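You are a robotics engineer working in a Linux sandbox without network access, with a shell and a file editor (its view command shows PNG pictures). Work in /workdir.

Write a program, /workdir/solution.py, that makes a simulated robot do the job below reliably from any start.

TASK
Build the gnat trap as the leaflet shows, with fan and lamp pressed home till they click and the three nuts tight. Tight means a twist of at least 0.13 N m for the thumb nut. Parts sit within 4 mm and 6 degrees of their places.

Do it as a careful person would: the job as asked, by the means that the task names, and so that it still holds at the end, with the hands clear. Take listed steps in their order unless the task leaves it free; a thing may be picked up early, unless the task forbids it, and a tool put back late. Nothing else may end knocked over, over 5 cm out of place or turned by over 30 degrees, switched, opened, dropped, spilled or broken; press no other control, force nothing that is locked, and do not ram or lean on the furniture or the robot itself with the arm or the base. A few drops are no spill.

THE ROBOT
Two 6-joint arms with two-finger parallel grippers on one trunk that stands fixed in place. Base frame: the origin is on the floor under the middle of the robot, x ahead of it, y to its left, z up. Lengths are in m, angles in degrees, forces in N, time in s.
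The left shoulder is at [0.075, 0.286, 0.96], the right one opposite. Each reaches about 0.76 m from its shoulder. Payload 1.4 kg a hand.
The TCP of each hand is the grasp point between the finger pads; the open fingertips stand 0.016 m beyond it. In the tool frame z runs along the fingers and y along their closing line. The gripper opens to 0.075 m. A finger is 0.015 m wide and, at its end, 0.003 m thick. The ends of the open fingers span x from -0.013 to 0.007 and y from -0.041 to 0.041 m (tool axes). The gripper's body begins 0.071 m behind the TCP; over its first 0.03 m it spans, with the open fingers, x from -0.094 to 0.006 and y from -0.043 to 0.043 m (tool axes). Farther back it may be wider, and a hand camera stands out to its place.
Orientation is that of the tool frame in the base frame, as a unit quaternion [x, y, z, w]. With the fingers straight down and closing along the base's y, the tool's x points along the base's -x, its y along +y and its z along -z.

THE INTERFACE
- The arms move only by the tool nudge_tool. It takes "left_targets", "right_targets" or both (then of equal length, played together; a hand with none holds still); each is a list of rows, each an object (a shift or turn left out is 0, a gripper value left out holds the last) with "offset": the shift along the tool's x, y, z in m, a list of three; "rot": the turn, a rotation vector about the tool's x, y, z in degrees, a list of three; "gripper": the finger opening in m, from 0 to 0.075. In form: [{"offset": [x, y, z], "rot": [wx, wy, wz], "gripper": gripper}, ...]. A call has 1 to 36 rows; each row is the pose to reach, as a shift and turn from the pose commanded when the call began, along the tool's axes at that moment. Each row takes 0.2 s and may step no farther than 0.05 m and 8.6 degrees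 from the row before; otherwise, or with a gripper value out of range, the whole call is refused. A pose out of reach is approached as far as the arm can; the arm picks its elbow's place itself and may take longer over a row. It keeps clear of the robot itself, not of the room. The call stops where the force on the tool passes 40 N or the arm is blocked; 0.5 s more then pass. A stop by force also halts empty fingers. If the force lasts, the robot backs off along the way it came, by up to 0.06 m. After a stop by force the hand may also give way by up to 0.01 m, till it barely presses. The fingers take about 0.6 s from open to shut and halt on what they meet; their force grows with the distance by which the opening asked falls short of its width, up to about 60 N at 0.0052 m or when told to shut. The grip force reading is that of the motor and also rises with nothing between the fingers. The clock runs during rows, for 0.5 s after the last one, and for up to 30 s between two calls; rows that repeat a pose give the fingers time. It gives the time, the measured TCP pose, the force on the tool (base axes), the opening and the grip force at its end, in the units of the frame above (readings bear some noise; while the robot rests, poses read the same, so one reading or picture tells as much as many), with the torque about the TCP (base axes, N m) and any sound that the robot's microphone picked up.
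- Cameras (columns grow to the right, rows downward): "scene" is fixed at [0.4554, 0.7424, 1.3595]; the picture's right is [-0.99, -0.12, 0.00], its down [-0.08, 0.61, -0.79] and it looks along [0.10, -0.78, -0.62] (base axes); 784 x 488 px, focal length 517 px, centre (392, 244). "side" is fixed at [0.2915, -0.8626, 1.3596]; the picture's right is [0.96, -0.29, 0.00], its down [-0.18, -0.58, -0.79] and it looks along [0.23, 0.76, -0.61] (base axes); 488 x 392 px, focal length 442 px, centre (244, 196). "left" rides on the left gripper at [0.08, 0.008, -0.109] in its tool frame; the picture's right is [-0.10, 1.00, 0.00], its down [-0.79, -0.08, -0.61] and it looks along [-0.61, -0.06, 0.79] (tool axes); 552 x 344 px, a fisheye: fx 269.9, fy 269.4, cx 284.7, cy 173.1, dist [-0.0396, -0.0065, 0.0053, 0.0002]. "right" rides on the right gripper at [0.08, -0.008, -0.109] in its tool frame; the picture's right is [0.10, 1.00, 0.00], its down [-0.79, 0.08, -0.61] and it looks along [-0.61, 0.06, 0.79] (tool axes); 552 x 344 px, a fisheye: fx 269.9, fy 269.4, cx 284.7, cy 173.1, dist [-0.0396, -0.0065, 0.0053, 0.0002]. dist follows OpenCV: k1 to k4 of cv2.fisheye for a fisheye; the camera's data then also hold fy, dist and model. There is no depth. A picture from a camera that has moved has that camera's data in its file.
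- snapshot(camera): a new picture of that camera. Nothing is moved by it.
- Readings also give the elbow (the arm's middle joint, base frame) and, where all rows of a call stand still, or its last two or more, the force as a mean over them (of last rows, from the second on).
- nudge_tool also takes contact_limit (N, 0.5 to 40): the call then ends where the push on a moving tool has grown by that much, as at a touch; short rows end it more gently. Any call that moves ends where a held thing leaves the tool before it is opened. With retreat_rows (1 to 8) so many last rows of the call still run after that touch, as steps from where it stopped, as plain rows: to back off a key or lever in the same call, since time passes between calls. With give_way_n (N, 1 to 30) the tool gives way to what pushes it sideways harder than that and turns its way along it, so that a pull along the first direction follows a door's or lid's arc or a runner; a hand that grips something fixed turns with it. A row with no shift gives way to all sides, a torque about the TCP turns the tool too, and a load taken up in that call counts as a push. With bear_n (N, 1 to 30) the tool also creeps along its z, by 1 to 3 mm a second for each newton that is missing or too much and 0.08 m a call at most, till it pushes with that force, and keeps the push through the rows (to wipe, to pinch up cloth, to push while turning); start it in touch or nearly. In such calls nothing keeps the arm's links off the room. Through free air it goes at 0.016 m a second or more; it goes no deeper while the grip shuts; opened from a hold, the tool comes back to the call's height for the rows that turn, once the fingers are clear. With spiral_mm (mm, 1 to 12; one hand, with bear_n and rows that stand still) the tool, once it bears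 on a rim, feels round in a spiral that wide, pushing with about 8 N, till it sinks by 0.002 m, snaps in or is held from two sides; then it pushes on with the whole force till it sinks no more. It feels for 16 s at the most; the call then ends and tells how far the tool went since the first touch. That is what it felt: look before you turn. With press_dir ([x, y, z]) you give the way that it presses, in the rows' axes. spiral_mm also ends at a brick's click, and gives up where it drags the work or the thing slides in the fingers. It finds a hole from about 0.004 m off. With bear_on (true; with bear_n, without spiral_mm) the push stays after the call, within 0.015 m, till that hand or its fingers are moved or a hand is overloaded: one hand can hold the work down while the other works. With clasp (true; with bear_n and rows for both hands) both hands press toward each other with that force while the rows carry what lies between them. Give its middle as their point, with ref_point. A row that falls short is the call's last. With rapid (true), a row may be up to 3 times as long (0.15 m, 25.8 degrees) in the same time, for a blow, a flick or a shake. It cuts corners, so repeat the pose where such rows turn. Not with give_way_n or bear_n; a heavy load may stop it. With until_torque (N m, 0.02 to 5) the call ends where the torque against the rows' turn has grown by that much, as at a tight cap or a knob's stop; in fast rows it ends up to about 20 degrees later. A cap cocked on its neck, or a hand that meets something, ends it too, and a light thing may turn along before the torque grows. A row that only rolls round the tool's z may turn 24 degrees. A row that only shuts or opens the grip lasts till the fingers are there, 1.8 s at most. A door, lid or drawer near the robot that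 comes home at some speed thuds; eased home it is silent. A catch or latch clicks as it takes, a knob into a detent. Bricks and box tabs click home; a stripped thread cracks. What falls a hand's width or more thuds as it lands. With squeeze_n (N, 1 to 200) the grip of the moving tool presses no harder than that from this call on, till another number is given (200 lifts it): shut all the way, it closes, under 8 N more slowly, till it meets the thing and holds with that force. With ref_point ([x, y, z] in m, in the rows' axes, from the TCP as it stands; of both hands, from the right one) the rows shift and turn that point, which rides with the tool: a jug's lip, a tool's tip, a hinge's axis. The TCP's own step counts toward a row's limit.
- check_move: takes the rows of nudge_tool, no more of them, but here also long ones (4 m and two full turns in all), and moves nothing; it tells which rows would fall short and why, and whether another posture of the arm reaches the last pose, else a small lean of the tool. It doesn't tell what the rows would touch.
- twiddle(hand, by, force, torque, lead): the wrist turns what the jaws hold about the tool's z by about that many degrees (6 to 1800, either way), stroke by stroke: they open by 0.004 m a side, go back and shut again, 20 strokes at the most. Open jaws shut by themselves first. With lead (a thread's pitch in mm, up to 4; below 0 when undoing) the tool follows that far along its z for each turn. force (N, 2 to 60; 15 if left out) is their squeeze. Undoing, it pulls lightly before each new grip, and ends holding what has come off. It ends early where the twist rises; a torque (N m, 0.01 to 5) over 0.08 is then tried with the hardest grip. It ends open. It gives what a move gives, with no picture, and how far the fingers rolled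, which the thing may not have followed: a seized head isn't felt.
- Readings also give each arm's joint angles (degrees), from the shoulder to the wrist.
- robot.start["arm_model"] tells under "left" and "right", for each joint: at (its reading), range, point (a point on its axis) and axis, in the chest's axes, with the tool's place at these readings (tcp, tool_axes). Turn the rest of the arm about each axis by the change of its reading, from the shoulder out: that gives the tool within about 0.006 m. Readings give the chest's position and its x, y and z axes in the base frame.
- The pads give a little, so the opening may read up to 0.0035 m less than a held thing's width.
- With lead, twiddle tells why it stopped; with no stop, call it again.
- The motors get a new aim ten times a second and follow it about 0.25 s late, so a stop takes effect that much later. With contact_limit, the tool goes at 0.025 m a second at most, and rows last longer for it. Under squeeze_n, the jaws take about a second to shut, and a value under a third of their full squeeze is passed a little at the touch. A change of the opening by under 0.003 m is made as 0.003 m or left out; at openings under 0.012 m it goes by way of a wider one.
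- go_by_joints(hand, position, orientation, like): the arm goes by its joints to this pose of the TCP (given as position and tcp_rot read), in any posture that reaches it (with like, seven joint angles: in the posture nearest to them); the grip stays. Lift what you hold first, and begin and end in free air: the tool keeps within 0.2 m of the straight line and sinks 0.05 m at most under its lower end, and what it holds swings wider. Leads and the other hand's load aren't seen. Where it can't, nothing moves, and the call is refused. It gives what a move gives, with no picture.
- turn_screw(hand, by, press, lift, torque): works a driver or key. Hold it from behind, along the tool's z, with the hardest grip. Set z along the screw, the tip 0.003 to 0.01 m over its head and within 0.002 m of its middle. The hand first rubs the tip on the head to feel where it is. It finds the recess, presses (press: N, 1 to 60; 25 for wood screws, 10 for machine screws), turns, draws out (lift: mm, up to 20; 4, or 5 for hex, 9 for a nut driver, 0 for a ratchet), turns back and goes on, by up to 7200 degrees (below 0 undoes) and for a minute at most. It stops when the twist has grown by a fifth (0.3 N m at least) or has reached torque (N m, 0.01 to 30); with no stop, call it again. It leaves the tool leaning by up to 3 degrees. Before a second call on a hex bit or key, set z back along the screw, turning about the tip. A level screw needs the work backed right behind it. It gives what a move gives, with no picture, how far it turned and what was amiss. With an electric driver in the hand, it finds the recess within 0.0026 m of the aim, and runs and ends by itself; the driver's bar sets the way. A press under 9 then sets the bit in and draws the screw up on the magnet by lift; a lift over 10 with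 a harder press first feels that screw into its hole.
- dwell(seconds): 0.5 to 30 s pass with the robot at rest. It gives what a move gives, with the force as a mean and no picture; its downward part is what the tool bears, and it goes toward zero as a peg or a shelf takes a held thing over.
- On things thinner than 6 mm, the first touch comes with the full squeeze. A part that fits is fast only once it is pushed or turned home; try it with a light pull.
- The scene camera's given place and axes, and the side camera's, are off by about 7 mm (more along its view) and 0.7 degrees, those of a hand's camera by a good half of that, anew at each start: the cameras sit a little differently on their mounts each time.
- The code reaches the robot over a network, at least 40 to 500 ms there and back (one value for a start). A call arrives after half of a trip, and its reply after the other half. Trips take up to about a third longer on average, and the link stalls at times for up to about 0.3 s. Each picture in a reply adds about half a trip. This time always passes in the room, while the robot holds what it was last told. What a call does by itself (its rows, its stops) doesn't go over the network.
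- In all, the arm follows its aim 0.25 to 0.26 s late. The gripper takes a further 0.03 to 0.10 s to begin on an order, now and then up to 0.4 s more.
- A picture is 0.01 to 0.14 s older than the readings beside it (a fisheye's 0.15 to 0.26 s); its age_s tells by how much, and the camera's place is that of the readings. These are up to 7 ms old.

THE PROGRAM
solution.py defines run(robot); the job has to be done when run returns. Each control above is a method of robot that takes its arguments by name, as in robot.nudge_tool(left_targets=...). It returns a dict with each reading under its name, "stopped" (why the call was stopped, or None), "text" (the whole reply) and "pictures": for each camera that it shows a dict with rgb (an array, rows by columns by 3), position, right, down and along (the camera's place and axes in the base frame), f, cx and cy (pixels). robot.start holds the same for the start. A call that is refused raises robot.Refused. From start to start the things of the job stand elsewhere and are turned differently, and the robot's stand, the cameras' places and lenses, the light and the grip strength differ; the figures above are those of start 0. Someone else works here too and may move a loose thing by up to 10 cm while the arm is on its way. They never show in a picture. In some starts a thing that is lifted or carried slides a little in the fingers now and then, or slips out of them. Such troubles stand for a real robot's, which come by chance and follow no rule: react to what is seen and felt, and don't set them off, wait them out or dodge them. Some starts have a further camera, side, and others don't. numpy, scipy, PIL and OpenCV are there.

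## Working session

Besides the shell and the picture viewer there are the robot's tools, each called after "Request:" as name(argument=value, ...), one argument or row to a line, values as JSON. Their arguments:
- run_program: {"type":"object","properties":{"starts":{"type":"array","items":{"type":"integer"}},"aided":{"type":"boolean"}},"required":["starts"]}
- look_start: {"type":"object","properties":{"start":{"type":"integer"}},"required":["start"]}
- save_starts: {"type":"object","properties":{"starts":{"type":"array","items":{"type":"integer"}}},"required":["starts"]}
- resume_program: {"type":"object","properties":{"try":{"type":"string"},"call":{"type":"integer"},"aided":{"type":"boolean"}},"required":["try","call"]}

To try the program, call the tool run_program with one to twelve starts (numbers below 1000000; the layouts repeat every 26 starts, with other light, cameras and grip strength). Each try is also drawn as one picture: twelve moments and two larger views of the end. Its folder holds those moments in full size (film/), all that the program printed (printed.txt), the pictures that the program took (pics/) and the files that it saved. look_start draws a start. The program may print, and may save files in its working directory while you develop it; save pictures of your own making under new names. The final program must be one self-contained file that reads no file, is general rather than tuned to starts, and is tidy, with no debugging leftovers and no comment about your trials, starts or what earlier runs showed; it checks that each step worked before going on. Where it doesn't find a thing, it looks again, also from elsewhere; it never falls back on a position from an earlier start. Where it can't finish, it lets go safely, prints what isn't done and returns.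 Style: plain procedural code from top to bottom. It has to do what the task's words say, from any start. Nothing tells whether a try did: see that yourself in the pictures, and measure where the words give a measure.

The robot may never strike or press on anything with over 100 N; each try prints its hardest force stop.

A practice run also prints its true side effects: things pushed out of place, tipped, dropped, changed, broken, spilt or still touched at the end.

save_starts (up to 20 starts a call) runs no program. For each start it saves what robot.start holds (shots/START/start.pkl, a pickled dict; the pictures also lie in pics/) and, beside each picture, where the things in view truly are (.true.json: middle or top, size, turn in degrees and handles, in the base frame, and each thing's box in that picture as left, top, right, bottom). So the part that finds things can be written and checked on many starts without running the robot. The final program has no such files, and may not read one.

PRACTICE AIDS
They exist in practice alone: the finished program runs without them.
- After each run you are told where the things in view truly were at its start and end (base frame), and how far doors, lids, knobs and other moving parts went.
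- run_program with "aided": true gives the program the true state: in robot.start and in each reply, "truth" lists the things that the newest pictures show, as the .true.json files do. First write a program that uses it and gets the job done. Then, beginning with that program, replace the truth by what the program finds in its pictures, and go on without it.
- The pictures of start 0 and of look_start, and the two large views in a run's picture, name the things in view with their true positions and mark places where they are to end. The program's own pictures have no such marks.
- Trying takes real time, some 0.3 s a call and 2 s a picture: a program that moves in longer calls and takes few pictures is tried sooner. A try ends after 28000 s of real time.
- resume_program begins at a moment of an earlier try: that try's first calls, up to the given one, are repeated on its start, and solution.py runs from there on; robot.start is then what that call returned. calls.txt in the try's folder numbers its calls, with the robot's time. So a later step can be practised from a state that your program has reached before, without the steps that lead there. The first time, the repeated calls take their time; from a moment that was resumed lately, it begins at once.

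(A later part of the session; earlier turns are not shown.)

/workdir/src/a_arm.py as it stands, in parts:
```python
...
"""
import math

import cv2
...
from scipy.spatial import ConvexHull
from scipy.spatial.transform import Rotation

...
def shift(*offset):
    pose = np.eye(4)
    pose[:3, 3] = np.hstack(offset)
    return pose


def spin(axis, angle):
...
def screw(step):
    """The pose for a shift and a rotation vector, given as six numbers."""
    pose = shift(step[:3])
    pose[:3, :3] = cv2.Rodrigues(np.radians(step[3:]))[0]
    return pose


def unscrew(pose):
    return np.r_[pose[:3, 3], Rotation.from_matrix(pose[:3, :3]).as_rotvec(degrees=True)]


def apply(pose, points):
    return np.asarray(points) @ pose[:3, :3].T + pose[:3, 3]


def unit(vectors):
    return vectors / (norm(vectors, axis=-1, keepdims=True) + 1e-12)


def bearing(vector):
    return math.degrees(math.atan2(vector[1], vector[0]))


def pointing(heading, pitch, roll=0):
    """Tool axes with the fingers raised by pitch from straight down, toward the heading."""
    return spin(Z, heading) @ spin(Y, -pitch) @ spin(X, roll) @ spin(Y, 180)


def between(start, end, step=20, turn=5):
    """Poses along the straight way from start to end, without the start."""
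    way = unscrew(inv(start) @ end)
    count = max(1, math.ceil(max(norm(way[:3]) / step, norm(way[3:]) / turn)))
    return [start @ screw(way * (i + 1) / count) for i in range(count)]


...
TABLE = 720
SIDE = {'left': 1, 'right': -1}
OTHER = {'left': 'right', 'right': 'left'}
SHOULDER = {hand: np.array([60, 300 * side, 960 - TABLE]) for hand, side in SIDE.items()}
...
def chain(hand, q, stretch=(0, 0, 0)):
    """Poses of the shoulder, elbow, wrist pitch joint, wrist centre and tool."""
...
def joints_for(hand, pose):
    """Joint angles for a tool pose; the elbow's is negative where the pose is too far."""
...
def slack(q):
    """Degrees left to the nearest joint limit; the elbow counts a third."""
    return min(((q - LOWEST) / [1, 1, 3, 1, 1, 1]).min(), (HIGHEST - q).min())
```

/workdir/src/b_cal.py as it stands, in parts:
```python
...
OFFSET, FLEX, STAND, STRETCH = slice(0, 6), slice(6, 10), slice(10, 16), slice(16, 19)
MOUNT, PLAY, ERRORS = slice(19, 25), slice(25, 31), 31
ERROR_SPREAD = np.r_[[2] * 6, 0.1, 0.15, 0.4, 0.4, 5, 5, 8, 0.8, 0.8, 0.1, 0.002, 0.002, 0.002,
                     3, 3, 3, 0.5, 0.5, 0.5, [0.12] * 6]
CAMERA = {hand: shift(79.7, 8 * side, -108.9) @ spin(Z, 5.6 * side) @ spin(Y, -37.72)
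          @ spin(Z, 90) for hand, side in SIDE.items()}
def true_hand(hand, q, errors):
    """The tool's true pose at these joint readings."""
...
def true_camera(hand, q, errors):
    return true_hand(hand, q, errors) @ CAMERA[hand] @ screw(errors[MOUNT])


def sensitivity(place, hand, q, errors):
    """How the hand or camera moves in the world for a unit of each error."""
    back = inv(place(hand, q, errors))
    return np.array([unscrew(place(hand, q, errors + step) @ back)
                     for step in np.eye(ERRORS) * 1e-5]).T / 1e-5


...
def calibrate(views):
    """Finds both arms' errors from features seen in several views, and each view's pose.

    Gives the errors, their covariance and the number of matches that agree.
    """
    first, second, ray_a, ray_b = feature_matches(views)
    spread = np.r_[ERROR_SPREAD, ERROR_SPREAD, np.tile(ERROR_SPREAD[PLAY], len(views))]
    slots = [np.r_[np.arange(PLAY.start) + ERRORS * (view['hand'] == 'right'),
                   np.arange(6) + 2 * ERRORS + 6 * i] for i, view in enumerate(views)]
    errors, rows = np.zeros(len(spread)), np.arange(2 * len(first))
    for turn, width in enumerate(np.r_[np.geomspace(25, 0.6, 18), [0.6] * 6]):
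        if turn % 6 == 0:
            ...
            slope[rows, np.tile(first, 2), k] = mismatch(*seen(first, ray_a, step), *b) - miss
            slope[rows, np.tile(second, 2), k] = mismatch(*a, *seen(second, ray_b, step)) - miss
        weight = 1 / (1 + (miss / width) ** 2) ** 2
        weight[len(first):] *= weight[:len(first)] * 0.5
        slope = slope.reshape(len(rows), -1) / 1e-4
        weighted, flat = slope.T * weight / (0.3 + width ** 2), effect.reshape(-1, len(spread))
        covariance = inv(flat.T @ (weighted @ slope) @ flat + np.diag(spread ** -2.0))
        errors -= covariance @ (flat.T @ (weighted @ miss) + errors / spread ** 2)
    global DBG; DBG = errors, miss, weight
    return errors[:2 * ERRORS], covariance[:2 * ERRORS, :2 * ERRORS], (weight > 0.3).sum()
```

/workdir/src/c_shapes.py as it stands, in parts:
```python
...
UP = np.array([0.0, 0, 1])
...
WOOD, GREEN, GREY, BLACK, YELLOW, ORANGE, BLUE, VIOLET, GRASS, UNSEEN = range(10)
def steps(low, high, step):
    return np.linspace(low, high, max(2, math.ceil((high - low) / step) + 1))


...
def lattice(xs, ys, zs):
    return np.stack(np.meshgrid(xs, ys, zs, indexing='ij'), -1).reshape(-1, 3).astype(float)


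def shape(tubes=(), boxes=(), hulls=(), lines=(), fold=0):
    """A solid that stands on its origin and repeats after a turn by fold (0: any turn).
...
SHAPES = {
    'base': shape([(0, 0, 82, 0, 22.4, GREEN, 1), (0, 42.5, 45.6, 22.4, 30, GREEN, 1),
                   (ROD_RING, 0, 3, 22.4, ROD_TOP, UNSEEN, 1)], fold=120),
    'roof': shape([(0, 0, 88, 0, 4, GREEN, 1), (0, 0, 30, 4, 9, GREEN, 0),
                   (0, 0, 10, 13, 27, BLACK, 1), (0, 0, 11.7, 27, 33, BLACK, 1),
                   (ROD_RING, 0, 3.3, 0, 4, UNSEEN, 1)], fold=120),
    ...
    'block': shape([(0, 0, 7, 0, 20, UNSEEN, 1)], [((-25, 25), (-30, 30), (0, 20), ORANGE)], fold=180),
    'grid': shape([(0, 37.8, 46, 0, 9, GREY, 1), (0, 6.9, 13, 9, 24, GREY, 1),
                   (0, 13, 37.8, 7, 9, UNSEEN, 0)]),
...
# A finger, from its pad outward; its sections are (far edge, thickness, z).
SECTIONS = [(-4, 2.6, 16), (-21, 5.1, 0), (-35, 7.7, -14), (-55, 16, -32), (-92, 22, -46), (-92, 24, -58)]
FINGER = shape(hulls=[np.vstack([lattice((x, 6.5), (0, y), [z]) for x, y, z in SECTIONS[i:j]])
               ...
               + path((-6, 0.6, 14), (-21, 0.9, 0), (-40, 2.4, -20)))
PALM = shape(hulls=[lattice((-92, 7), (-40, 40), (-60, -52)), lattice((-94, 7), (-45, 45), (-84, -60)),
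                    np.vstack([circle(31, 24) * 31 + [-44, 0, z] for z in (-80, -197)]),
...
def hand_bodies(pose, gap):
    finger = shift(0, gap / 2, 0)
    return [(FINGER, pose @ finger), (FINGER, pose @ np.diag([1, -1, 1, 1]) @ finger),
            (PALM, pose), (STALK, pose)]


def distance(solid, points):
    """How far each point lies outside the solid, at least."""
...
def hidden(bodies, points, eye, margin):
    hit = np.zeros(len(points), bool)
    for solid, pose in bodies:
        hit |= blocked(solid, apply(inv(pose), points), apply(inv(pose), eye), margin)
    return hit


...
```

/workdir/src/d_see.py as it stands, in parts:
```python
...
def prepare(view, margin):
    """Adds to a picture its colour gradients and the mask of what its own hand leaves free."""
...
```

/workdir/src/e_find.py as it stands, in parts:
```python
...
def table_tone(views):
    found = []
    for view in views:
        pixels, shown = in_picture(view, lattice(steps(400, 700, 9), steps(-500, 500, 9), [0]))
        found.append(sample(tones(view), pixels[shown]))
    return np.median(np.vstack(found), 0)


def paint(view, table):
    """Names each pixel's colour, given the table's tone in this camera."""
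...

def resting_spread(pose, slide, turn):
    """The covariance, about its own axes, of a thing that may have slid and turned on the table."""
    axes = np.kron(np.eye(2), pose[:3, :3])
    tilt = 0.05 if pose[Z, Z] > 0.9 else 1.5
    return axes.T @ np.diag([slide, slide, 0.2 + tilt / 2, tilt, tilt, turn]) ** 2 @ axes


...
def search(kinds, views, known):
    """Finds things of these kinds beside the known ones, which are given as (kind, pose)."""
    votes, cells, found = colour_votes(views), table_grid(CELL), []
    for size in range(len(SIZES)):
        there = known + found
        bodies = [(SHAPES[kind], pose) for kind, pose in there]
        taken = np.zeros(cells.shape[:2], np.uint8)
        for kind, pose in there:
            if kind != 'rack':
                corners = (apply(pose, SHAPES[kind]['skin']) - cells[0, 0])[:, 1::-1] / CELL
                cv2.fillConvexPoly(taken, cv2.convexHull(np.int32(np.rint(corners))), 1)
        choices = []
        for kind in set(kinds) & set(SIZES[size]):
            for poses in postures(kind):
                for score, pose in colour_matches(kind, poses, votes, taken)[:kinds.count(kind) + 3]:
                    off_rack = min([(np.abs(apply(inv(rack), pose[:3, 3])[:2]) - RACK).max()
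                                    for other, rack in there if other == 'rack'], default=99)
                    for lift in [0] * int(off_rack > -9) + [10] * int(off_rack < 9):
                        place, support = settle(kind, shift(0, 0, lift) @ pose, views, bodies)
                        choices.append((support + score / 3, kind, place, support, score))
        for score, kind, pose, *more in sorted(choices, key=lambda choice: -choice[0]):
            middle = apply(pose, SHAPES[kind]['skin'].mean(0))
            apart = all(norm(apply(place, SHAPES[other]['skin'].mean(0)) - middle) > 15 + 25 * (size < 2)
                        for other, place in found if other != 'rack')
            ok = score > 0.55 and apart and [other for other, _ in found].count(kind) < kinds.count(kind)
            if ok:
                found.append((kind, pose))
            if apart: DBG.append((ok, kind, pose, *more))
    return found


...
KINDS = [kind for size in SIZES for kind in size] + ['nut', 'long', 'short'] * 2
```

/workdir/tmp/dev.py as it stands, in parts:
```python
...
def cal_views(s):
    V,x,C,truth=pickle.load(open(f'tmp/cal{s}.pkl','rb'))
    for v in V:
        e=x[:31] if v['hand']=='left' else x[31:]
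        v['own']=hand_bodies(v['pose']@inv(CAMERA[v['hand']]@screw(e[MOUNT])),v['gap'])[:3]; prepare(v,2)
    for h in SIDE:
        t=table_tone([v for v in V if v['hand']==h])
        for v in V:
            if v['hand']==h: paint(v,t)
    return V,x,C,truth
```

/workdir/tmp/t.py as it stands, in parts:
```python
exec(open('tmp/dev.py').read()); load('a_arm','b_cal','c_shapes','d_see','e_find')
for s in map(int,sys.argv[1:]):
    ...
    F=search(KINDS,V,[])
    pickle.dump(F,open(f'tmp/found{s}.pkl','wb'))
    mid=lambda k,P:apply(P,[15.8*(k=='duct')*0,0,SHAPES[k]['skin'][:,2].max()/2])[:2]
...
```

View /workdir/tmp/a.png

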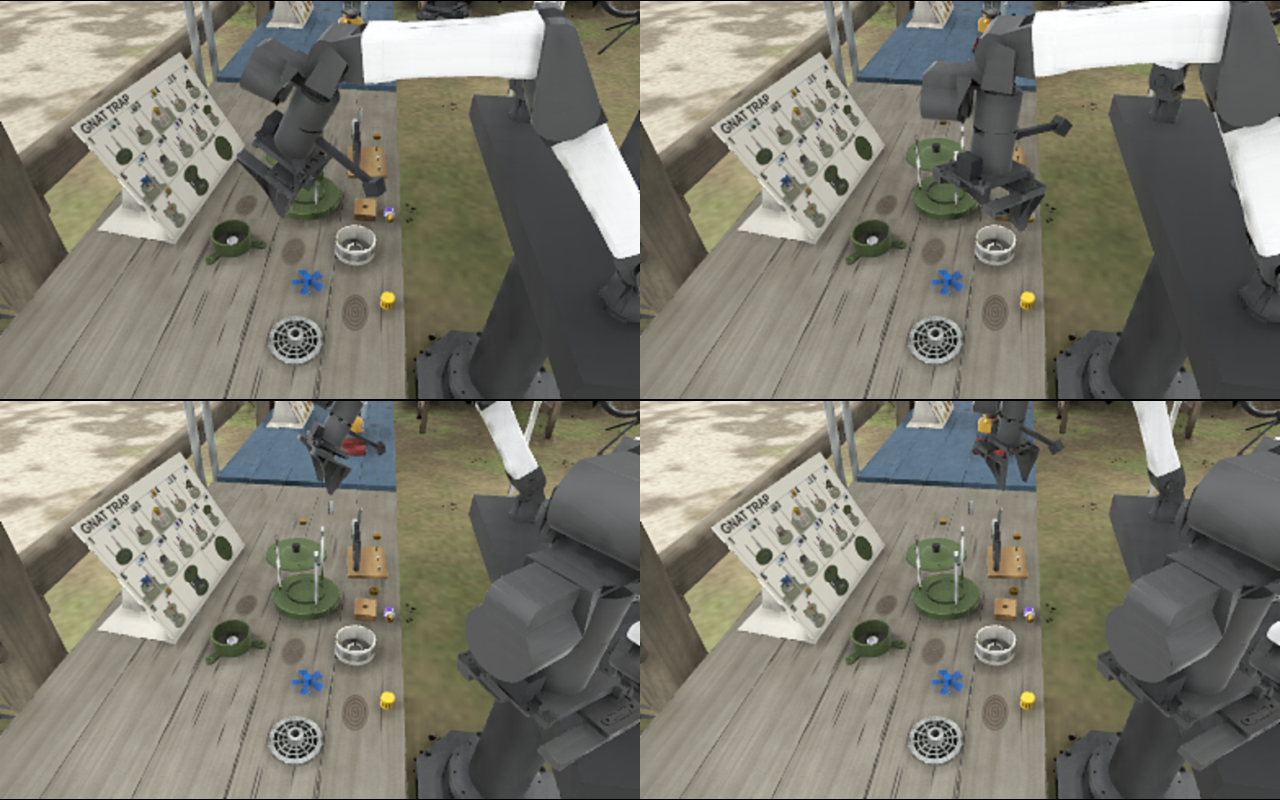

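```bash
cd /workdir; python3 - <<'E'
s=open('src/b_cal.py').read()
s=s.replace("""    global DBG; DBG = errors, miss, weight
    return errors[:2 * ERRORS], covariance[:2 * ERRORS, :2 * ERRORS], (weight > 0.3).sum()
""","""    normal = np.cross(a[1], b[1])
    depth = (np.cross(b[0] - a[0], b[1]) * normal).sum(1) / (normal ** 2).sum(1)
    points = (a[0] + a[1] * depth[:, None])[(weight[:len(first)] > 0.2) & (norm(normal, axis=1) > 0.15)]
    return errors[:2 * ERRORS], covariance[:2 * ERRORS, :2 * ERRORS], points
""").replace("Gives the errors, their covariance and the number of matches that agree.","Gives the errors, their covariance and the places of the features that agree.")
open('src/b_cal.py','w').write(s)
s=open('src/c_shapes.py').read()
s=s.replace("(-92, 24, -58)]","(-92, 25, -76)]").replace("lattice((-92, 7), (-40, 40), (-60, -52)), lattice((-94, 7), (-45, 45), (-84, -60))","lattice((-94, 7), (-45, 45), (-84, -57))")
s=s.replace("""    'grid': shape(""","""    'leaflet': shape([], [((0, 40), (-235, 235), (0, 320), UNSEEN)]),
    'grid': shape(""")
open('src/c_shapes.py','w').write(s)
s=open('src/e_find.py').read()
s=s.replace("""        taken = np.zeros(cells.shape[:2], np.uint8)
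""","""        taken = np.uint8(np.hypot(cells[..., X] - 60, np.abs(cells[..., Y]) - 300) > 770)
""").replace("[:kinds.count(kind) + 3]","[:2 * kinds.count(kind) + 3]")
s+='''

def leaflet_pose(points):
    """The pose of the leaning board on which most features above the far table lie."""
    points = points[(np.abs(points - [850, 0, 170]) < [200, 650, 150]).all(1)]
    triples = RANDOM.choice(points, (500, 3))
    normals = unit(np.cross(triples[:, 1] - triples[:, 0], triples[:, 2] - triples[:, 0]))
    on = ((np.abs(np.einsum('tpi,ti->tp', points - triples[:, :1], normals)) < 3)
          & (np.abs(np.abs(normals[:, 2:]) - 0.5) < 0.2))
    best = on.sum(1).argmax()
    back = normals[best] * np.sign(normals[best, X])
    pose = spin(Z, bearing(back)) @ spin(Y, -math.degrees(math.asin(back[Z])))
    low, high = np.percentile(apply(inv(pose), points[on[best]]), (1, 99), axis=0)
    pose = pose @ shift((low + high) / 2)
    return pose @ shift(0, 0, -pose[Z, 3] / pose[Z, Z])
'''
open('src/e_find.py','w').write(s)
E
cat > src/f_know.py <<'E'
# ------------------------------------------------------------------------------- what is known

# A Kalman filter holds both arms' errors and each thing's pose. A thing is 'on' the table
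# (None), a hand or the base, and its pose counts from there.
ARM = {'left': slice(0, ERRORS), 'right': slice(ERRORS, 2 * ERRORS)}
BELIEF = {'errors': np.zeros(2 * ERRORS), 'spread': np.diag(np.tile(ERROR_SPREAD, 2) ** 2)}
THINGS, JOINTS, NOW, TABLE_TONE = {}, {}, {}, {}
BACKLASH = np.array([0.09, 0, 0, 0, 0.05, 0])
WOBBLE = np.array([0.04, 0.04, 0.05, 0.06, 0.06, 0.06])


def adjoint(pose):
    """Turns a small move about the pose's own axes into the same move about the world's."""
    matrix = np.kron(np.eye(2), pose[:3, :3])
    matrix[:3, 3:] = np.radians(np.cross(pose[:3, 3], pose[:3, :3].T).T)
    return matrix


def place_of(name):
    if name is None:
        return np.eye(4)
    if name in SIDE:
        return true_hand(name, JOINTS[name], BELIEF['errors'][ARM[name]])
    return place_of(THINGS[name]['on']) @ THINGS[name]['pose']


def solid_of(name):
    return SHAPES[THINGS[name]['kind']]


def gap_of(hand):
    return NOW[hand + '_finger_gap'] * 1000


def drift(name, place=true_hand):
    """How a hand or thing moves in the world for a unit of each unknown of the filter."""
    rows = np.zeros((6, len(BELIEF['spread'])))
    if name in SIDE:
        rows[:, ARM[name]] = sensitivity(place, name, JOINTS[name], BELIEF['errors'][ARM[name]])
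    elif name is not None:
        rows[:, THINGS[name]['slot']] = adjoint(place_of(name))
        rows += drift(THINGS[name]['on'])
    return rows


def note_joints(hand, q):
    """Takes a new reading of the joints, whose play has changed as far as they have moved."""
    moved = q - JOINTS.get(hand, q)
    slots = np.arange(2 * ERRORS)[ARM[hand]][PLAY]
    kept = np.exp(-np.abs(moved) / 1.5)
    play = BELIEF['errors'][slots]
    slackened = np.clip(play - moved, np.minimum(play, -BACKLASH), np.maximum(play, BACKLASH))
    BELIEF['errors'][slots] = kept * slackened - (1 - kept) * BACKLASH * np.sign(moved)
    BELIEF['spread'][slots] *= kept[:, None]
    BELIEF['spread'][:, slots] *= kept
    BELIEF['spread'][slots, slots] += (1 - kept ** 2) * WOBBLE ** 2 + moved.any() * 0.02 ** 2
    JOINTS[hand] = q


def put(name, pose, on, spread):
    """Forgets where a thing was, and takes it to be at this pose on its support."""
    if name not in THINGS:
        size = len(BELIEF['spread'])
        THINGS[name] = {'kind': name.split()[0], 'slot': slice(size, size + 6)}
        BELIEF['spread'] = np.pad(BELIEF['spread'], (0, 6))
    slot = THINGS[name]['slot']
    THINGS[name].update(pose=pose, on=on)
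    BELIEF['spread'][slot] = BELIEF['spread'][:, slot] = 0
    BELIEF['spread'][slot, slot] = spread


def loosen(name, slide, turn):
    """Allows for a thing's having shifted and turned by about so much on its support."""
    slot, pose = THINGS[name]['slot'], THINGS[name]['pose']
    if THINGS[name]['on'] is None:
        BELIEF['spread'][slot, slot] += resting_spread(pose, slide, turn, 0)
    else:
        BELIEF['spread'][slot, slot] += np.diag(np.repeat([slide, turn], 3) ** 2.0)


def correct(rows, matrix, vector):
    """Takes in a measurement of what the rows give, as an information matrix and vector."""
    spread = BELIEF['spread']
    gain = spread @ rows.T @ inv(np.eye(len(rows)) + matrix @ rows @ spread @ rows.T)
    step = gain @ vector
    spread -= gain @ matrix @ rows @ spread
    spread[:] = (spread + spread.T) / 2
    BELIEF['errors'] += step[:2 * ERRORS]
    for thing in THINGS.values():
        thing['pose'] = thing['pose'] @ screw(step[thing['slot']])


def measure(view, name):
    """Corrects the filter by a thing's edges in a view.

    Gives True or False for whether it is where it was thought to be, None if too little shows.
    """
    hand, pose, solid = view['hand'], place_of(name), solid_of(name)
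    view['pose'] = true_camera(hand, JOINTS[hand], BELIEF['errors'][ARM[hand]])
    eye = view['pose'][:3, 3]
    others = [(solid_of(other), place_of(other)) for other in THINGS if other != name
              and norm(place_of(other)[:3, 3] - eye) < norm(pose[:3, 3] - eye) + 200]
    others += hand_bodies(place_of(OTHER[hand]), gap_of(OTHER[hand]))
    rows = inv(adjoint(pose)) @ (drift(name) - drift(hand, true_camera))
    rows[5] *= solid['fold'] > 0
    spread = rows @ BELIEF['spread'] @ rows.T
    matrix, vector, support, count = fit(solid, pose, spread, [view], others)
    if count < 14:
        return None
    if support > 0.5:
        correct(rows, matrix, vector)
    return bool(support > 0.5)
E
cat > src/g_plan.py <<'E'
# ------------------------------------------------------------------------------- finding ways

ARM_RADIUS = 40


def joints_to(hand, pose):
    """The joint readings that bring the hand truly to the pose, or None if out of reach."""
    errors = BELIEF['errors'][ARM[hand]]
    aim = joints_for(hand, pose)
    q = aim - errors[OFFSET]
    if slack(q) < -9:
        return None
    for _ in range(3):
        q = q + aim - joints_for(hand, true_hand(hand, q, errors))
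    return q if slack(q) > 0.7 else None


def arm_balls(hand, q):
    """Centres of balls that cover the forearm and the wrist."""
    _, _, fore, wrist, _ = chain(hand, q + BELIEF['errors'][ARM[hand]][OFFSET])
    return np.vstack([apply(fore, lattice(steps(-245, 0, 35), [0], [0])),
                      apply(wrist, [(0, 0, 37), (0, 0, 0), (30, 0, 0), (55, 0, 0)])])


def load_of(hand):
    return [(solid_of(name), thing['pose']) for name, thing in THINGS.items() if thing['on'] == hand]


def skin_of(solid, pose):
    return np.insert(apply(pose, solid['skin']), 3, 0, axis=1)


def arm_cloud(hand, q):
    pose = true_hand(hand, q, BELIEF['errors'][ARM[hand]])
    bodies = hand_bodies(pose, gap_of(hand)) + [(solid, pose @ held) for solid, held in load_of(hand)]
    corners = np.vstack([apply(place, solid['corners'][::1 + len(solid['corners']) // 100]) for solid, place in bodies])
    return np.vstack([np.insert(arm_balls(hand, q), 3, ARM_RADIUS + 10, axis=1), np.insert(corners, 3, 15, axis=1)])


def obstacles(without=()):
    """Balls (x, y, z, radius) that cover the things which no hand holds."""
    return np.vstack([skin_of(solid_of(name), place_of(name)) for name, thing in THINGS.items()
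                      if thing['on'] not in SIDE and name not in without])


def room(hand, q, gap, cloud, load=()):
    """The least distance of the arm and its load from the table and the obstacles, up to 30."""
    if q is None:
        return -99
    pose = true_hand(hand, q, BELIEF['errors'][ARM[hand]])
    least = 30
    near = cloud[(np.abs(cloud[:, :3] - apply(pose, [-10, 0, -60])) < 220).all(1)]
    for solid, place in hand_bodies(pose, gap) + [(solid, pose @ held) for solid, held in load]:
        corners = apply(place, solid['corners'])
        around = near[((near[:, :3] > corners.min(0) - least - near[:, 3:])
                       & (near[:, :3] < corners.max(0) + least + near[:, 3:])).all(1)]
        least = (distance(solid, apply(inv(place), around[:, :3])) - around[:, 3]).min(
            initial=min(least, corners[:, Z].min()))
    balls = arm_balls(hand, q)
    high = cloud[cloud[:, Z] + cloud[:, 3] > balls[:, Z].min() - ARM_RADIUS - least]
    return (cdist(balls, high[:, :3]) - high[:, 3] - ARM_RADIUS).min(initial=least)


def way_out(hand, pose, gap, cloud, load=()):
    """Poses that lead in straight lines from a pose among things into open space, or None."""
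    def room_at(place):
        return room(hand, joints_to(hand, place), gap, cloud, load)

    start = room_at(pose)
    if start > 20:
        return [pose]
    ahead = spin(Z, bearing(pose[:3, Z] - pose[:3, X]))
    for need, lift, turn, rise in itertools.product((8, 4, 1), (0, 15), (0, 25, -25, 60, -60), (90, 60, 35, 12)):
        if rise == 90 and (lift or turn):
            continue
        corner = shift(0, 0, lift) @ pose
        direction = (ahead @ spin(Z, turn) @ spin(Y, rise))[:3, X] * -1
        for place in between(pose, corner, 8)[:lift] + between(corner, shift(direction * 260) @ corner, 8):
            free = room_at(place)
            if free < min(need, start - 0.5):
                break
            if free > 20:
                return [pose, corner, place] if lift and place[Z, 3] > corner[Z, 3] else [pose, place]
    return None


def route(hand, start, goal, gap, cloud, load=()):
    """Joint angles that lead through open space from one pose to another, or None."""
    def clear(a, b):
        shares = RANDOM.permutation(steps(0, 1, 2 / (np.abs(b - a).max() + 0.1)))
        return all(room(hand, a + share * (b - a), gap, cloud, load) > 13 for share in shares)

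    def raised(pose, scale):
        inward = unit((SHOULDER[hand] - pose[:3, 3]) * [1, 1, 0])
        return shift(scale * (RANDOM.random() * UP + RANDOM.random() * inward + RANDOM.normal(0, 0.15, 3))) @ pose

    for scale in [0] + list(np.linspace(60, 400, 150)):
        vias = [raised(pose, scale) for pose in (start, goal) if scale and RANDOM.random() < 0.8]
        stops = [joints_to(hand, pose) for pose in [start, *vias, goal]]
        if all(q is not None for q in stops) and all(clear(a, b) for a, b in zip(stops, stops[1:])):
            return stops
    return None


def viewpoint(hand, target, cloud, across=None):
    """A free pose from which the hand's camera sees the target point: steeply from above, or at
    right angles to a direction. None if there is none."""
    others = [(solid_of(name), place_of(name)) for name in THINGS if THINGS[name]['on'] not in SIDE
              and distance(solid_of(name), apply(inv(place_of(name)), target[None]))[0] > 12]
    choices = []
    for heading, pitch, away in itertools.product(range(-120, 121, 15), range(-15, 50, 15), (200, 250, 310, 380)):
        axes = pointing(heading, pitch)
        sight = (axes @ CAMERA[hand])[:3, :3] @ unit(np.array([0, -0.22, 1]))
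        eye = target - away * sight
        cost = away / 100 + (pitch / 30 if across is None else 4 * abs(sight @ across) - pitch / 60)
        choices.append((cost, eye, shift(eye - apply(axes, CAMERA[hand][:3, 3])) @ axes))
    for _, eye, pose in sorted(choices, key=lambda choice: choice[0]):
        q = joints_to(hand, pose)
        if q is not None and slack(q) > 4 and room(hand, q, 75, cloud) > 25 and not hidden(others, target[None], eye, 6)[0]:
            return pose
    return None
E
cat > src/h_move.py <<'E'
# ------------------------------------------------------------------------------- moving and looking

AIM, ROBOT = {}, {}
PARKED = {hand: shift(240, 450 * side, 280) @ pointing(30 * side, 0) for hand, side in SIDE.items()}


def need(condition, trouble):
    if condition is None or condition is False or condition is np.False_:
        raise RuntimeError(trouble)
    return condition


def reading(hand):
    pose = shift(np.multiply(NOW[hand + '_position'], 1000) - [0, 0, TABLE])
    pose[:3, :3] = Rotation.from_quat(NOW[hand + '_tcp_rot']).as_matrix()
    return pose


def play(hand, poses, gap=None, **options):
    """Commands these poses, one in 0.2 s. Gives whether all were played."""
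    for first in range(0, len(poses), 36):
        part = poses[first:first + 36]
        rows = [{'offset': (row[:3] / 1000).tolist(), 'rot': row[3:].tolist()}
                for row in [unscrew(inv(AIM[hand]) @ pose) for pose in part]]
        if gap is not None:
            rows[0]['gripper'] = gap / 1000
        reply = ROBOT['robot'].nudge_tool(**{hand + '_targets': rows}, **options)
        NOW.update(reply)
        note_joints(hand, joints_for(hand, reading(hand)))
        if reply['stopped'] or 'out of reach' in reply:
            AIM[hand] = reading(hand)
            return False
        AIM[hand] = part[-1]
    return True


def eased(hand, stops, speed=40):
    """Poses for a smooth move through joint angles that comes to rest at each of them."""
    poses = []
    for a, b in zip(stops, stops[1:]):
        for count in itertools.count(1):
            part = [chain(hand, a + (b - a) * (1 - math.cos(math.pi * i / count)) / 2)[-1] for i in range(count + 1)]
            moves = np.array([unscrew(inv(p) @ q) for p, q in zip(part, part[1:])])
            if max(norm(moves[:, :3], axis=1).max() / speed, norm(moves[:, 3:], axis=1).max() / 8) < 1:
                break
        poses += part[1:] + part[-1:]
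    return poses


def straight(hand, poses, step):
    """Poses to command for a move in straight lines through true poses."""
    way = []
    for a, b in zip(poses, poses[1:]):
        way += between(a, b, step, step / 3) + [b]
    return [chain(hand, need(joints_to(hand, pose), 'a pose is out of reach'))[-1] for pose in way]


def slide(hand, pose, step=8, **options):
    """Moves straight to a true pose nearby, keeping the present lag of the joints."""
    lag = inv(reading(hand)) @ AIM[hand]
    return play(hand, [place @ lag for place in straight(hand, [place_of(hand), pose], step)], **options)


def fingers(hand, gap, **options):
    play(hand, [AIM[hand]] * 2, gap, **options)


def travel(hand, goal, gap=None):
    """Takes the hand and its load to a true pose, keeping clear of everything."""
    cloud, load = np.vstack([obstacles(), arm_cloud(OTHER[hand], JOINTS[OTHER[hand]])]), load_of(hand)
    opening = gap_of(hand) if gap is None else gap
    out = need(way_out(hand, place_of(hand), gap_of(hand), cloud, load), 'no way out for the hand')
    into = need(way_out(hand, goal, opening, cloud, load), 'no way in for the hand')[::-1]
    stops = need(route(hand, out[-1], into[0], opening, cloud, load), 'no free way for the hand')
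    free = play(hand, straight(hand, out, 10))
    free = free and play(hand, eased(hand, [joints_for(hand, AIM[hand])] + stops[1:], 30 if load else 40), gap)
    need(free and play(hand, straight(hand, into, 10)), 'the hand met something on its way')


def picture(hand):
    errors = BELIEF['errors'][ARM[hand]]
    view = dict(ROBOT['robot'].snapshot(camera=hand)['pictures'][hand], hand=hand, q=JOINTS[hand],
                pose=true_camera(hand, JOINTS[hand], errors), own=hand_bodies(place_of(hand), gap_of(hand))[:3])
    prepare(view, 2 if THINGS else 7)
    return view


def look(hand, *names):
    """Measures things in a new picture. Gives for each whether it showed where expected."""
    view = picture(hand)
    return {name: measure(view, name) for name in names}


# Poses of the left hand for a first look at the table: x, y, z, heading, pitch and roll.
SURVEY = [(330, 460, 240, 10, 10, 0), (420, 500, 240, -40, 10, 0), (530, 420, 240, 20, 25, 0),
          (560, 220, 240, -25, 30, 0), (450, 250, 240, 45, 10, 0), (450, 90, 250, -10, 20, -20),
          (330, 80, 240, -60, -5, 0), (260, 170, 300, -10, 15, 20), (300, 300, 260, -50, 0, 0)]


def survey():
    """Looks over the table with both hands, learns the arms' errors and finds the things."""
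    def go(hand, pose):
        poses = eased(hand, [joints_for(hand, AIM[hand]), joints_for(hand, pose)])
        need(play(hand, poses + poses[-1:], 75), 'the hand met something above the table')

    views = []
    for hand in SIDE:
        AIM[hand], JOINTS[hand] = reading(hand), joints_for(hand, reading(hand))
    for hand in SIDE:
        go(hand, PARKED[hand])
    for hand, side in SIDE.items():
        for x, y, z, heading, pitch, roll in SURVEY:
            go(hand, shift(x, y * side, z) @ pointing(heading * side, pitch, roll * side))
            views.append(picture(hand))
        go(hand, PARKED[hand])
    BELIEF['errors'], BELIEF['spread'], points = calibrate(views)
    put('leaflet', leaflet_pose(points), None, 0)
    for hand in SIDE:
        own = [view for view in views if view['hand'] == hand]
        TABLE_TONE[hand] = table_tone(own)
        for view in own:
            view['own'] = hand_bodies(view['pose'] @ inv(CAMERA[hand] @ screw(BELIEF['errors'][ARM[hand]][MOUNT])), 75)[:3]
            prepare(view, 2)
            paint(view, TABLE_TONE[hand])
    for kind, pose in search(KINDS, views, [('leaflet', place_of('leaflet'))]):
        number = [thing['kind'] for thing in THINGS.values()].count(kind) + 1
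        put(f'{kind} {number}' if KINDS.count(kind) > 1 else kind, pose, None, resting_spread(pose, 1, 1))
E
python3 - <<'E'
s=open('/workdir/src/a_arm.py').read()
s=s.replace("import math\n","import itertools\nimport math\n").replace("from scipy.spatial.transform","from scipy.spatial.distance import cdist\nfrom scipy.spatial.transform")
open('/workdir/src/a_arm.py','w').write(s)
s=open('/workdir/src/e_find.py').read()
s=s.replace("def resting_spread(pose, slide, turn):","def resting_spread(pose, slide, turn, rock=1):").replace("np.diag([slide, slide, 0.2 + tilt / 2, tilt, tilt, turn])","np.diag([slide, slide, rock * (0.2 + tilt / 2), rock * tilt, rock * tilt, turn])")
s=s.replace("            if apart: DBG.append((ok, kind, pose, *more))\n","")
open('/workdir/src/e_find.py','w').write(s)
E
```

```text
(no output)
```

```bash
cd /workdir; cat > src/i_hold.py <<'E'
# ------------------------------------------------------------------------------- choosing grips

# For each kind: the width to grip, the height of the grip, and its depth beyond the TCP.
GRIPS = {'cup': (3, 32, 9), 'duct': (3, 26, 9), 'lure': (25, 17, 10), 'rotor': (16, 17, 11),
         'grid': (26, 18.5, 10), 'lamp': (20, 33, 7), 'short': (16, 34, 6), 'long': (16, 62, 4),
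         'roof': (23.4, 27, 4), 'nut': (22, 8.5, 11)}


def grips(kind, lying):
    """Tool poses in the thing's frame, each with a cost for its awkwardness."""
    _, height, depth = GRIPS[kind]
    found = []
    for pitch in range(-80, 81, 10) if lying else range(-15, 71, 5):
        for heading in np.arange(0, 120, 7.5) if kind in ('duct', 'roof') else [0]:
            for side in (-39.5, 39.5) if kind in ('cup', 'duct') else [0]:
                ahead = 7 - 0.27 * pitch if side else 0
                found.append((abs(pitch - 25) / 60, spin(Z, heading) @ shift(ahead, side, height)
                              @ pointing(0, pitch) @ shift(-1, 0, -depth)))
    return sorted(found, key=lambda grip: grip[0])


def gaps(kind):
    """The openings for taking, holding and letting go."""
    width = GRIPS[kind][0]
    return width + 14, width, max(13, width + 5)


def turned(kind, pose):
    """The poses that look the same as this one."""
    return [pose @ spin(Z, angle) for angle in np.arange(0, 360, 120 if kind in ('duct', 'roof') else 7.5)]


def cheapest(hand, kind, pose, grip, judge):
    """The three best turns of a pose for a grip, as (cost, pose, what the judge found)."""
    options, best = [], []
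    for option in turned(kind, pose):
        tool = option @ grip
        q = joints_for(hand, tool) - BELIEF['errors'][ARM[hand]][OFFSET]
        if slack(q) > -4 and abs(tool[Z, Y]) < 0.2:
            options.append(((abs(q[4] - 90) + abs(q[5])) / 200 + max(0, 8 - slack(q)) / 8 + 5 * abs(tool[Z, Y]), option))
    for strain, option in sorted(options, key=lambda option: option[0]):
        if best and strain > best[0][0]:
            break
        cost, finding = judge(option @ grip)
        if cost < math.inf:
            best = sorted(best + [(strain + cost, option, finding)], key=lambda option: option[0])
    return best[:3]


def tightness(least):
    return math.inf if least < 0.8 else 4 / (min(least, 8) + 0.5) - 4 / 8.5


def pick_options(hand, kind, pose, grip, cloud):
    cloud = np.vstack([cloud, skin_of(SHAPES[kind], pose)])
    return cheapest(hand, kind, pose, grip,
                    lambda tool: (tightness(room(hand, joints_to(hand, tool), gaps(kind)[0], cloud)), None))


def seat_options(hand, kind, seat, grip, cloud):
    """Turns of a seat (pose, height to start from, greatest fall), each with its least fall."""
    pose, entry, greatest = seat

    def judge(tool):
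        best, least = (math.inf, None), 30
        for height in sorted({*steps(0, entry + 4, 12), *steps(0, greatest, 4)}, reverse=True):
            q = joints_to(hand, shift(0, 0, height) @ tool)
            least = min(least, room(hand, q, gaps(kind)[2], cloud))
            if least < 0.8:
                break
            if height <= greatest and tightness(least) + height / 15 < best[0]:
                best = tightness(least) + height / 15, height
        return best

    return cheapest(hand, kind, pose, grip, judge)


def can_pick(hand, kind, pose, grip, cloud):
    lifted = shift(0, 0, 25 if kind == 'long' else 5) @ pose @ grip
    return (way_out(hand, pose @ grip, gaps(kind)[0], np.vstack([cloud, skin_of(SHAPES[kind], pose)]))
            and way_out(hand, lifted, gaps(kind)[1], cloud, [(SHAPES[kind], inv(grip))]))


def can_seat(hand, kind, pose, entry, fall, grip, cloud):
    return (way_out(hand, shift(0, 0, entry) @ pose @ grip, gaps(kind)[1], cloud, [(SHAPES[kind], inv(grip))])
            and way_out(hand, shift(0, 0, fall) @ pose @ grip, gaps(kind)[2], cloud))


def plan(kind, pose, seat, cloud):
    """The hand, the turned pose and the grip that best bring a thing to a seat, or None."""
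    choices = []
    for awkward, grip in grips(kind, pose[Z, Z] < 0.5):
        if len(choices) > 5 and awkward + 0.3 > min(choice[0] for choice in choices):
            break
        for hand in SIDE:
            picks = pick_options(hand, kind, pose, grip, cloud)
            seats = picks and seat_options(hand, kind, seat, grip, cloud)
            choices += [(awkward + a + b, hand, grip, start, end, fall) for a, start, _ in picks for b, end, fall in seats]
    for cost, hand, grip, start, end, fall in sorted(choices, key=lambda choice: choice[0])[:25]:
        if can_pick(hand, kind, start, grip, cloud) and can_seat(hand, kind, end, seat[1], fall, grip, cloud):
            return hand, start, grip, end, fall, cost
    return None


def on_rod(number, height):
    return spin(Z, 120 * number) @ shift(ROD_RING, 0, height)


# The leaflet's steps: the kind, its seat on the base, the height over the seat at which it is
# lined up, and the height from which it may be let slide.
STEPS = ([('cup', shift(0, 0, 22.4), 11, 3), ('lure', shift(0, 0, 26.4), 10, 4)]
         + [('short', on_rod(i, 22.4), 156, 45) for i in range(3)]
         + [('duct', shift(0, 0, 66.4), 112, 40), ('rotor', shift(0, 0, 78), 12, 0),
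            ('grid', shift(0, 0, 96), 8, 0), ('lamp', shift(0, 0, 107), 16, 0)]
         + [('long', on_rod(i, 72.4), 106, 30) for i in range(3)]
         + [('roof', shift(0, 0, 160.4), 18, 0)]
         + [('nut', on_rod(i, 174), 4, 0) for i in range(3)])
E
cat > tmp/t2.py <<'E'
exec(open('tmp/dev.py').read()); load('a_arm','b_cal','c_shapes','d_see','e_find','f_know','g_plan','h_move','i_hold')
def setup(s):
    THINGS.clear()
    V,x,C,truth=pickle.load(open(f'tmp/cal{s}.pkl','rb'));F=pickle.load(open(f'tmp/found{s}.pkl','rb'))
    BELIEF.update(errors=x,spread=C)
    for h in SIDE: JOINTS[h]=joints_for(h,PARKED[h]);NOW[h+'_finger_gap']=.075
    for kind,pose in F:
        number = [thing['kind'] for thing in THINGS.values()].count(kind) + 1
        put(f'{kind} {number}' if KINDS.count(kind) > 1 else kind, pose, None, resting_spread(pose, 1, 1))
def pitch_of(T): return round(math.degrees(math.atan2(math.hypot(*T[:2,2]),-T[2,2])))
for s in map(int,sys.argv[1:]):
    setup(s);o=[]
    for kind,seat,entry,fall in STEPS:
        t0=time.time()
        names=[n for n,t in THINGS.items() if t['kind']==kind and t['on'] is None]
        if not names: continue
        name=names[0]
        p=plan(kind,place_of(name),(place_of('base')@seat,entry,fall),obstacles([name]))
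        o.append(f'{kind}:'+(f'{p[0][0]}{pitch_of(p[3]@p[2])}/{p[4]:.0f}/{p[5]:.1f}' if p else 'NONE')+f'({time.time()-t0:.0f}s)')
        put(name,seat,'base',0)
    print(s,place_of('base')[:2,3].round(),' '.join(o),flush=True)
E
export OMP_NUM_THREADS=1; (python3 tmp/t2.py 0 1 2 3 4 5 > tmp/o1 2>&1 &  python3 tmp/t2.py 6 7 8 9 10 11 > tmp/o2 2>&1; wait); cat tmp/o1 tmp/o2 | tail -40
```

```text
0 [582. -52.] cup:NONE(5s) lure:r35/4/0.8(1s) short:r55/22/2.3(2s) short:r55/22/2.3(4s) short:r55/22/2.3(6s) duct:l45/40/5.6(1s) rotor:l45/0/2.8(2s) grid:l45/0/1.7(1s) lamp:l80/0/1.9(0s) long:r50/0/0.6(1s) long:r35/0/0.3(0s) long:r25/0/0.1(0s) roof:r35/0/0.6(1s) nut:r45/0/2.4(1s) nut:l30/0/1.7(3s) nut:r30/0/1.9(0s)
1 [550.  20.] cup:NONE(4s) lure:l30/4/0.8(1s) short:r55/22/2.4(4s) short:l55/22/2.3(10s) short:r55/22/2.2(6s) duct:l30/8/1.6(5s) rotor:l25/0/1.9(1s) grid:l50/0/2.7(0s) lamp:NONE(0s) long:r50/0/0.7(1s) long:l30/0/0.2(0s) long:r25/0/0.1(0s) roof:r40/0/0.8(0s) nut:NONE(1s) nut:NONE(1s) nut:r20/0/1.3(1s)
2 [ 569. -114.] cup:NONE(6s) lure:r30/4/0.6(1s) short:l55/22/2.3(3s) short:r15/0/1.6(11s) short:r15/0/1.6(6s) duct:r30/8/2.1(5s) rotor:NONE(1s) grid:NONE(0s) lamp:l80/0/2.9(1s) long:r40/0/0.4(0s) long:r25/0/0.1(0s) long:r25/0/0.1(0s) roof:r25/0/0.7(1s) nut:r40/0/1.5(1s) nut:r15/0/0.9(1s) nut:r20/0/1.2(1s)
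3 [ 571. -222.] cup:NONE(5s) lure:r30/4/0.7(1s) short:r55/22/2.3(3s) short:r15/0/2.1(8s) short:r15/0/2.0(11s) duct:r30/0/2.3(5s) rotor:r40/0/2.6(1s) grid:NONE(0s) lamp:l80/0/2.7(0s) long:r35/0/0.3(0s) long:r25/0/0.1(1s) long:r25/0/0.1(0s) roof:r25/0/0.6(1s) nut:r30/0/2.0(1s) nut:r15/0/1.5(1s) nut:r10/0/1.1(1s)
4 [539. -20.] cup:NONE(6s) lure:r30/4/0.8(2s) short:r55/22/2.4(3s) short:r55/22/2.8(7s) short:r15/0/1.6(9s) duct:l35/20/2.9(2s) rotor:l25/0/1.7(1s) grid:l25/0/1.1(1s) lamp:r80/0/3.5(0s) long:r45/0/0.5(1s) long:r30/0/0.2(0s) long:r25/0/0.1(0s) roof:r30/0/0.8(1s) nut:NONE(1s) nut:r30/0/1.7(1s) nut:r15/0/1.2(1s)
5 [561.  39.] cup:NONE(4s) lure:l30/4/0.8(1s) short:l55/22/2.4(3s) short:r55/22/2.3(3s) short:r55/22/2.3(6s) duct:l30/8/1.6(4s) rotor:l25/0/1.8(2s) grid:l25/0/1.1(1s) lamp:NONE(0s) long:l45/0/0.4(1s) long:l40/0/0.4(0s) long:r30/0/0.2(0s) roof:r40/0/0.9(1s) nut:r50/0/3.0(1s) nut:l35/0/2.4(1s) nut:r25/0/1.7(5s)
6 [ 526. -178.] cup:NONE(7s) lure:r30/4/0.9(2s) short:l55/22/2.4(5s) short:r15/0/1.6(16s) short:r15/0/1.6(9s) duct:r30/16/2.6(7s) rotor:r25/0/1.7(3s) grid:l50/0/2.7(1s) lamp:NONE(0s) long:r30/0/0.2(0s) long:r25/0/0.1(0s) long:r25/0/0.1(0s) roof:r25/0/0.5(1s) nut:r25/0/1.5(1s) nut:r20/0/1.3(1s) nut:r10/0/1.0(1s)
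7 [487. -64.] cup:NONE(7s) lure:r30/4/0.8(2s) short:r55/22/2.4(5s) short:r15/0/1.8(9s) short:r15/0/1.5(14s) duct:l25/8/1.4(6s) rotor:r25/0/1.6(2s) grid:l30/0/1.2(5s) lamp:NONE(0s) long:r30/0/0.2(0s) long:r25/0/0.1(0s) long:r25/0/0.1(0s) roof:r25/0/0.6(1s) nut:r40/0/2.4(1s) nut:r15/0/1.5(1s) nut:r5/0/1.1(1s)
8 [ 503. -176.] cup:NONE(6s) lure:r30/4/0.7(1s) short:r55/22/2.4(7s) short:r15/0/1.5(16s) short:r15/0/1.6(16s) duct:r40/28/4.2(2s) rotor:r35/0/2.2(2s) grid:l50/0/3.1(2s) lamp:l80/0/2.9(1s) long:r25/0/0.1(0s) long:r25/0/0.1(0s) long:r25/0/0.1(0s) roof:r20/0/0.7(2s) nut:r20/0/1.3(1s) nut:r25/0/1.5(1s) nut:r0/0/1.0(1s)
9 [532. -97.] cup:NONE(2s) lure:r30/4/0.8(2s) short:r55/22/2.4(4s) short:NONE(0s) duct:r35/24/3.4(6s) rotor:l40/0/2.6(1s) grid:l40/0/1.6(3s) lamp:NONE(0s) long:r35/0/0.3(0s) long:r25/0/0.1(0s) long:r25/0/0.1(0s) roof:r25/0/0.6(1s) nut:r30/0/1.6(3s) nut:r20/0/1.3(1s) nut:r5/0/1.0(1s)
10 [582.  21.] cup:NONE(5s) lure:r45/4/1.2(1s) short:l55/22/2.3(2s) short:l55/22/2.4(8s) short:r55/22/2.3(4s) duct:l35/20/2.4(5s) rotor:l30/0/1.9(2s) grid:l30/0/1.2(3s) lamp:NONE(0s) long:l65/0/1.1(2s) long:l30/0/0.2(0s) long:r35/0/0.3(0s) roof:r45/0/0.7(1s) nut:r50/0/2.2(0s) nut:r35/0/1.2(1s) nut:r30/0/1.4(1s)
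11 [576. -58.] cup:NONE(4s) lure:r30/4/0.7(1s) short:r55/22/2.3(2s) short:r55/22/2.3(5s) short:NONE(0s) duct:l40/28/3.7(2s) rotor:l45/0/2.9(1s) grid:NONE(0s) lamp:NONE(0s) long:r45/0/0.5(1s) long:r30/0/0.2(0s) long:r25/0/0.1(0s) roof:r40/0/0.7(0s) nut:NONE(0s) nut:r30/0/1.6(1s) nut:r20/0/1.2(3s)
```

```bash
cd /workdir; sed -n '1,/^def pitch_of/p' tmp/t2.py > tmp/pl.py; cat > tmp/t3.py <<'E'
exec(open('tmp/pl.py').read())
s=int(sys.argv[1]);setup(s)
for kind,seat,entry,fall in STEPS:
    name=[n for n,t in THINGS.items() if t['kind']==kind and t['on'] is None][0]
    if kind==sys.argv[2]:
        cloud=obstacles([name]);full=obstacles();S=place_of('base')@seat
        for a,g in sorted(grips(kind,place_of(name)[2,2]<.5),key=lambda g:(g[1][1,3]>0,-g[1][2,0])):
            o=[]
            for h in SIDE:
                pk=max((room(h,joints_to(h,T@g),gaps(kind)[0],full),round(bearing((T@g)[:3,2]-(T@g)[:3,0]))) for T in turned(kind,place_of(name)))
                pl=max((min(room(h,joints_to(h,shift(0,0,z)@T@g),gaps(kind)[2],cloud) for z in (fall,entry)),round(bearing((T@g)[:3,2]-(T@g)[:3,0]))) for T in turned(kind,S))
                o.append('%s pick %5.1f @%4d place %5.1f @%4d'%(h[0],*pk,*pl))
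            print(pitch_of(g),round(g[1,3]),' | '.join(o))
        break
    put(name,seat,'base',0)
E
python3 tmp/t3.py 1 cup
```

```text
15 -40 l pick  -1.2 @  75 place  12.0 @-143 | r pick -99.0 @ 180 place -13.0 @ -75
10 -40 l pick  -1.1 @  83 place  10.3 @-143 | r pick -99.0 @ 180 place -13.1 @ -83
5 -40 l pick  -0.7 @ -30 place   9.0 @-143 | r pick -99.0 @ 180 place -13.6 @ -75
0 -40 l pick  -0.8 @  38 place   7.4 @-135 | r pick -99.0 @ 180 place -27.3 @ -83
5 -40 l pick   0.6 @-120 place   5.0 @-135 | r pick -99.0 @ 180 place -99.0 @ 180
10 -40 l pick   1.9 @  68 place   0.1 @-128 | r pick -99.0 @ 180 place -99.0 @ 180
15 -40 l pick   3.0 @ -98 place  -3.7 @-128 | r pick -99.0 @ 180 place -99.0 @ 180
20 -40 l pick   3.9 @ 105 place  -5.5 @-120 | r pick -99.0 @ 180 place  -5.5 @   0
25 -40 l pick   4.7 @ -45 place  -3.1 @-105 | r pick -99.0 @ 180 place  -3.1 @  15
30 -40 l pick   4.6 @-105 place   0.4 @ -83 | r pick -99.0 @ 180 place   0.4 @  37
35 -40 l pick   3.9 @  75 place  -0.3 @ -75 | r pick -99.0 @ 180 place  -3.2 @  37
40 -40 l pick   2.9 @ -90 place  -5.1 @ -60 | r pick   1.8 @  30 place  -5.1 @  60
45 -40 l pick   1.7 @  90 place   0.1 @ -53 | r pick   1.5 @  68 place   0.1 @  67
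50 -40 l pick   0.4 @ -75 place   2.6 @ -45 | r pick  -0.1 @   7 place   2.6 @  75
55 -40 l pick  -1.2 @  82 place   8.2 @ -45 | r pick  -1.2 @  90 place   8.2 @  75
60 -40 l pick  -1.9 @  15 place   4.0 @ -45 | r pick  -1.9 @  15 place  11.8 @  82
65 -40 l pick -13.4 @ -75 place   0.1 @ -53 | r pick -13.5 @   0 place  10.2 @  82
70 -40 l pick -26.0 @ -75 place  -2.4 @ -53 | r pick -26.0 @   0 place  -2.3 @  75
15 40 l pick  -1.2 @ -75 place -13.0 @  75 | r pick -99.0 @ 180 place  12.0 @ 142
10 40 l pick  -1.1 @ -83 place -13.0 @  67 | r pick -99.0 @ 180 place  10.3 @ 142
5 40 l pick  -0.7 @  30 place -12.6 @  67 | r pick -99.0 @ 180 place   9.0 @ 142
0 40 l pick  -0.8 @ -37 place -12.5 @  60 | r pick -99.0 @ 180 place  -1.6 @ 150
5 40 l pick   0.5 @ 112 place -13.6 @  60 | r pick -99.0 @ 180 place -99.0 @ 180
10 40 l pick   1.9 @ -67 place -12.2 @  52 | r pick -99.0 @ 180 place -99.0 @ 180
15 40 l pick   3.0 @  98 place  -3.7 @   7 | r pick -99.0 @ 180 place -99.0 @ 180
20 40 l pick   3.9 @-105 place  -5.5 @   0 | r pick -99.0 @ 180 place -12.0 @  90
25 40 l pick   4.7 @  45 place  -3.1 @ -15 | r pick -99.0 @ 180 place  -3.1 @ 105
30 40 l pick   4.5 @  98 place   0.4 @ -38 | r pick -99.0 @ 180 place   0.4 @  82
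35 40 l pick   3.9 @ -75 place  -0.3 @ -45 | r pick -99.0 @ 180 place  -0.4 @  75
40 40 l pick   2.9 @  90 place  -5.1 @ -60 | r pick   2.9 @  90 place  -5.1 @  60
45 40 l pick   1.7 @ -97 place   0.1 @  52 | r pick   0.7 @  45 place   0.1 @  52
50 40 l pick   0.4 @  75 place   2.6 @  45 | r pick   0.4 @  75 place   2.6 @  45
55 40 l pick  -1.2 @ -90 place   8.2 @ -75 | r pick  -1.9 @  90 place   3.0 @  37
60 40 l pick  -1.9 @ -15 place  11.8 @ -83 | r pick  -2.2 @  22 place   0.1 @  52
65 40 l pick -13.4 @ -68 place  10.0 @ -90 | r pick -13.5 @  22 place   0.1 @  52
70 40 l pick -26.0 @ -68 place  -2.5 @ -68 | r pick -26.0 @  22 place  -2.3 @  52
```

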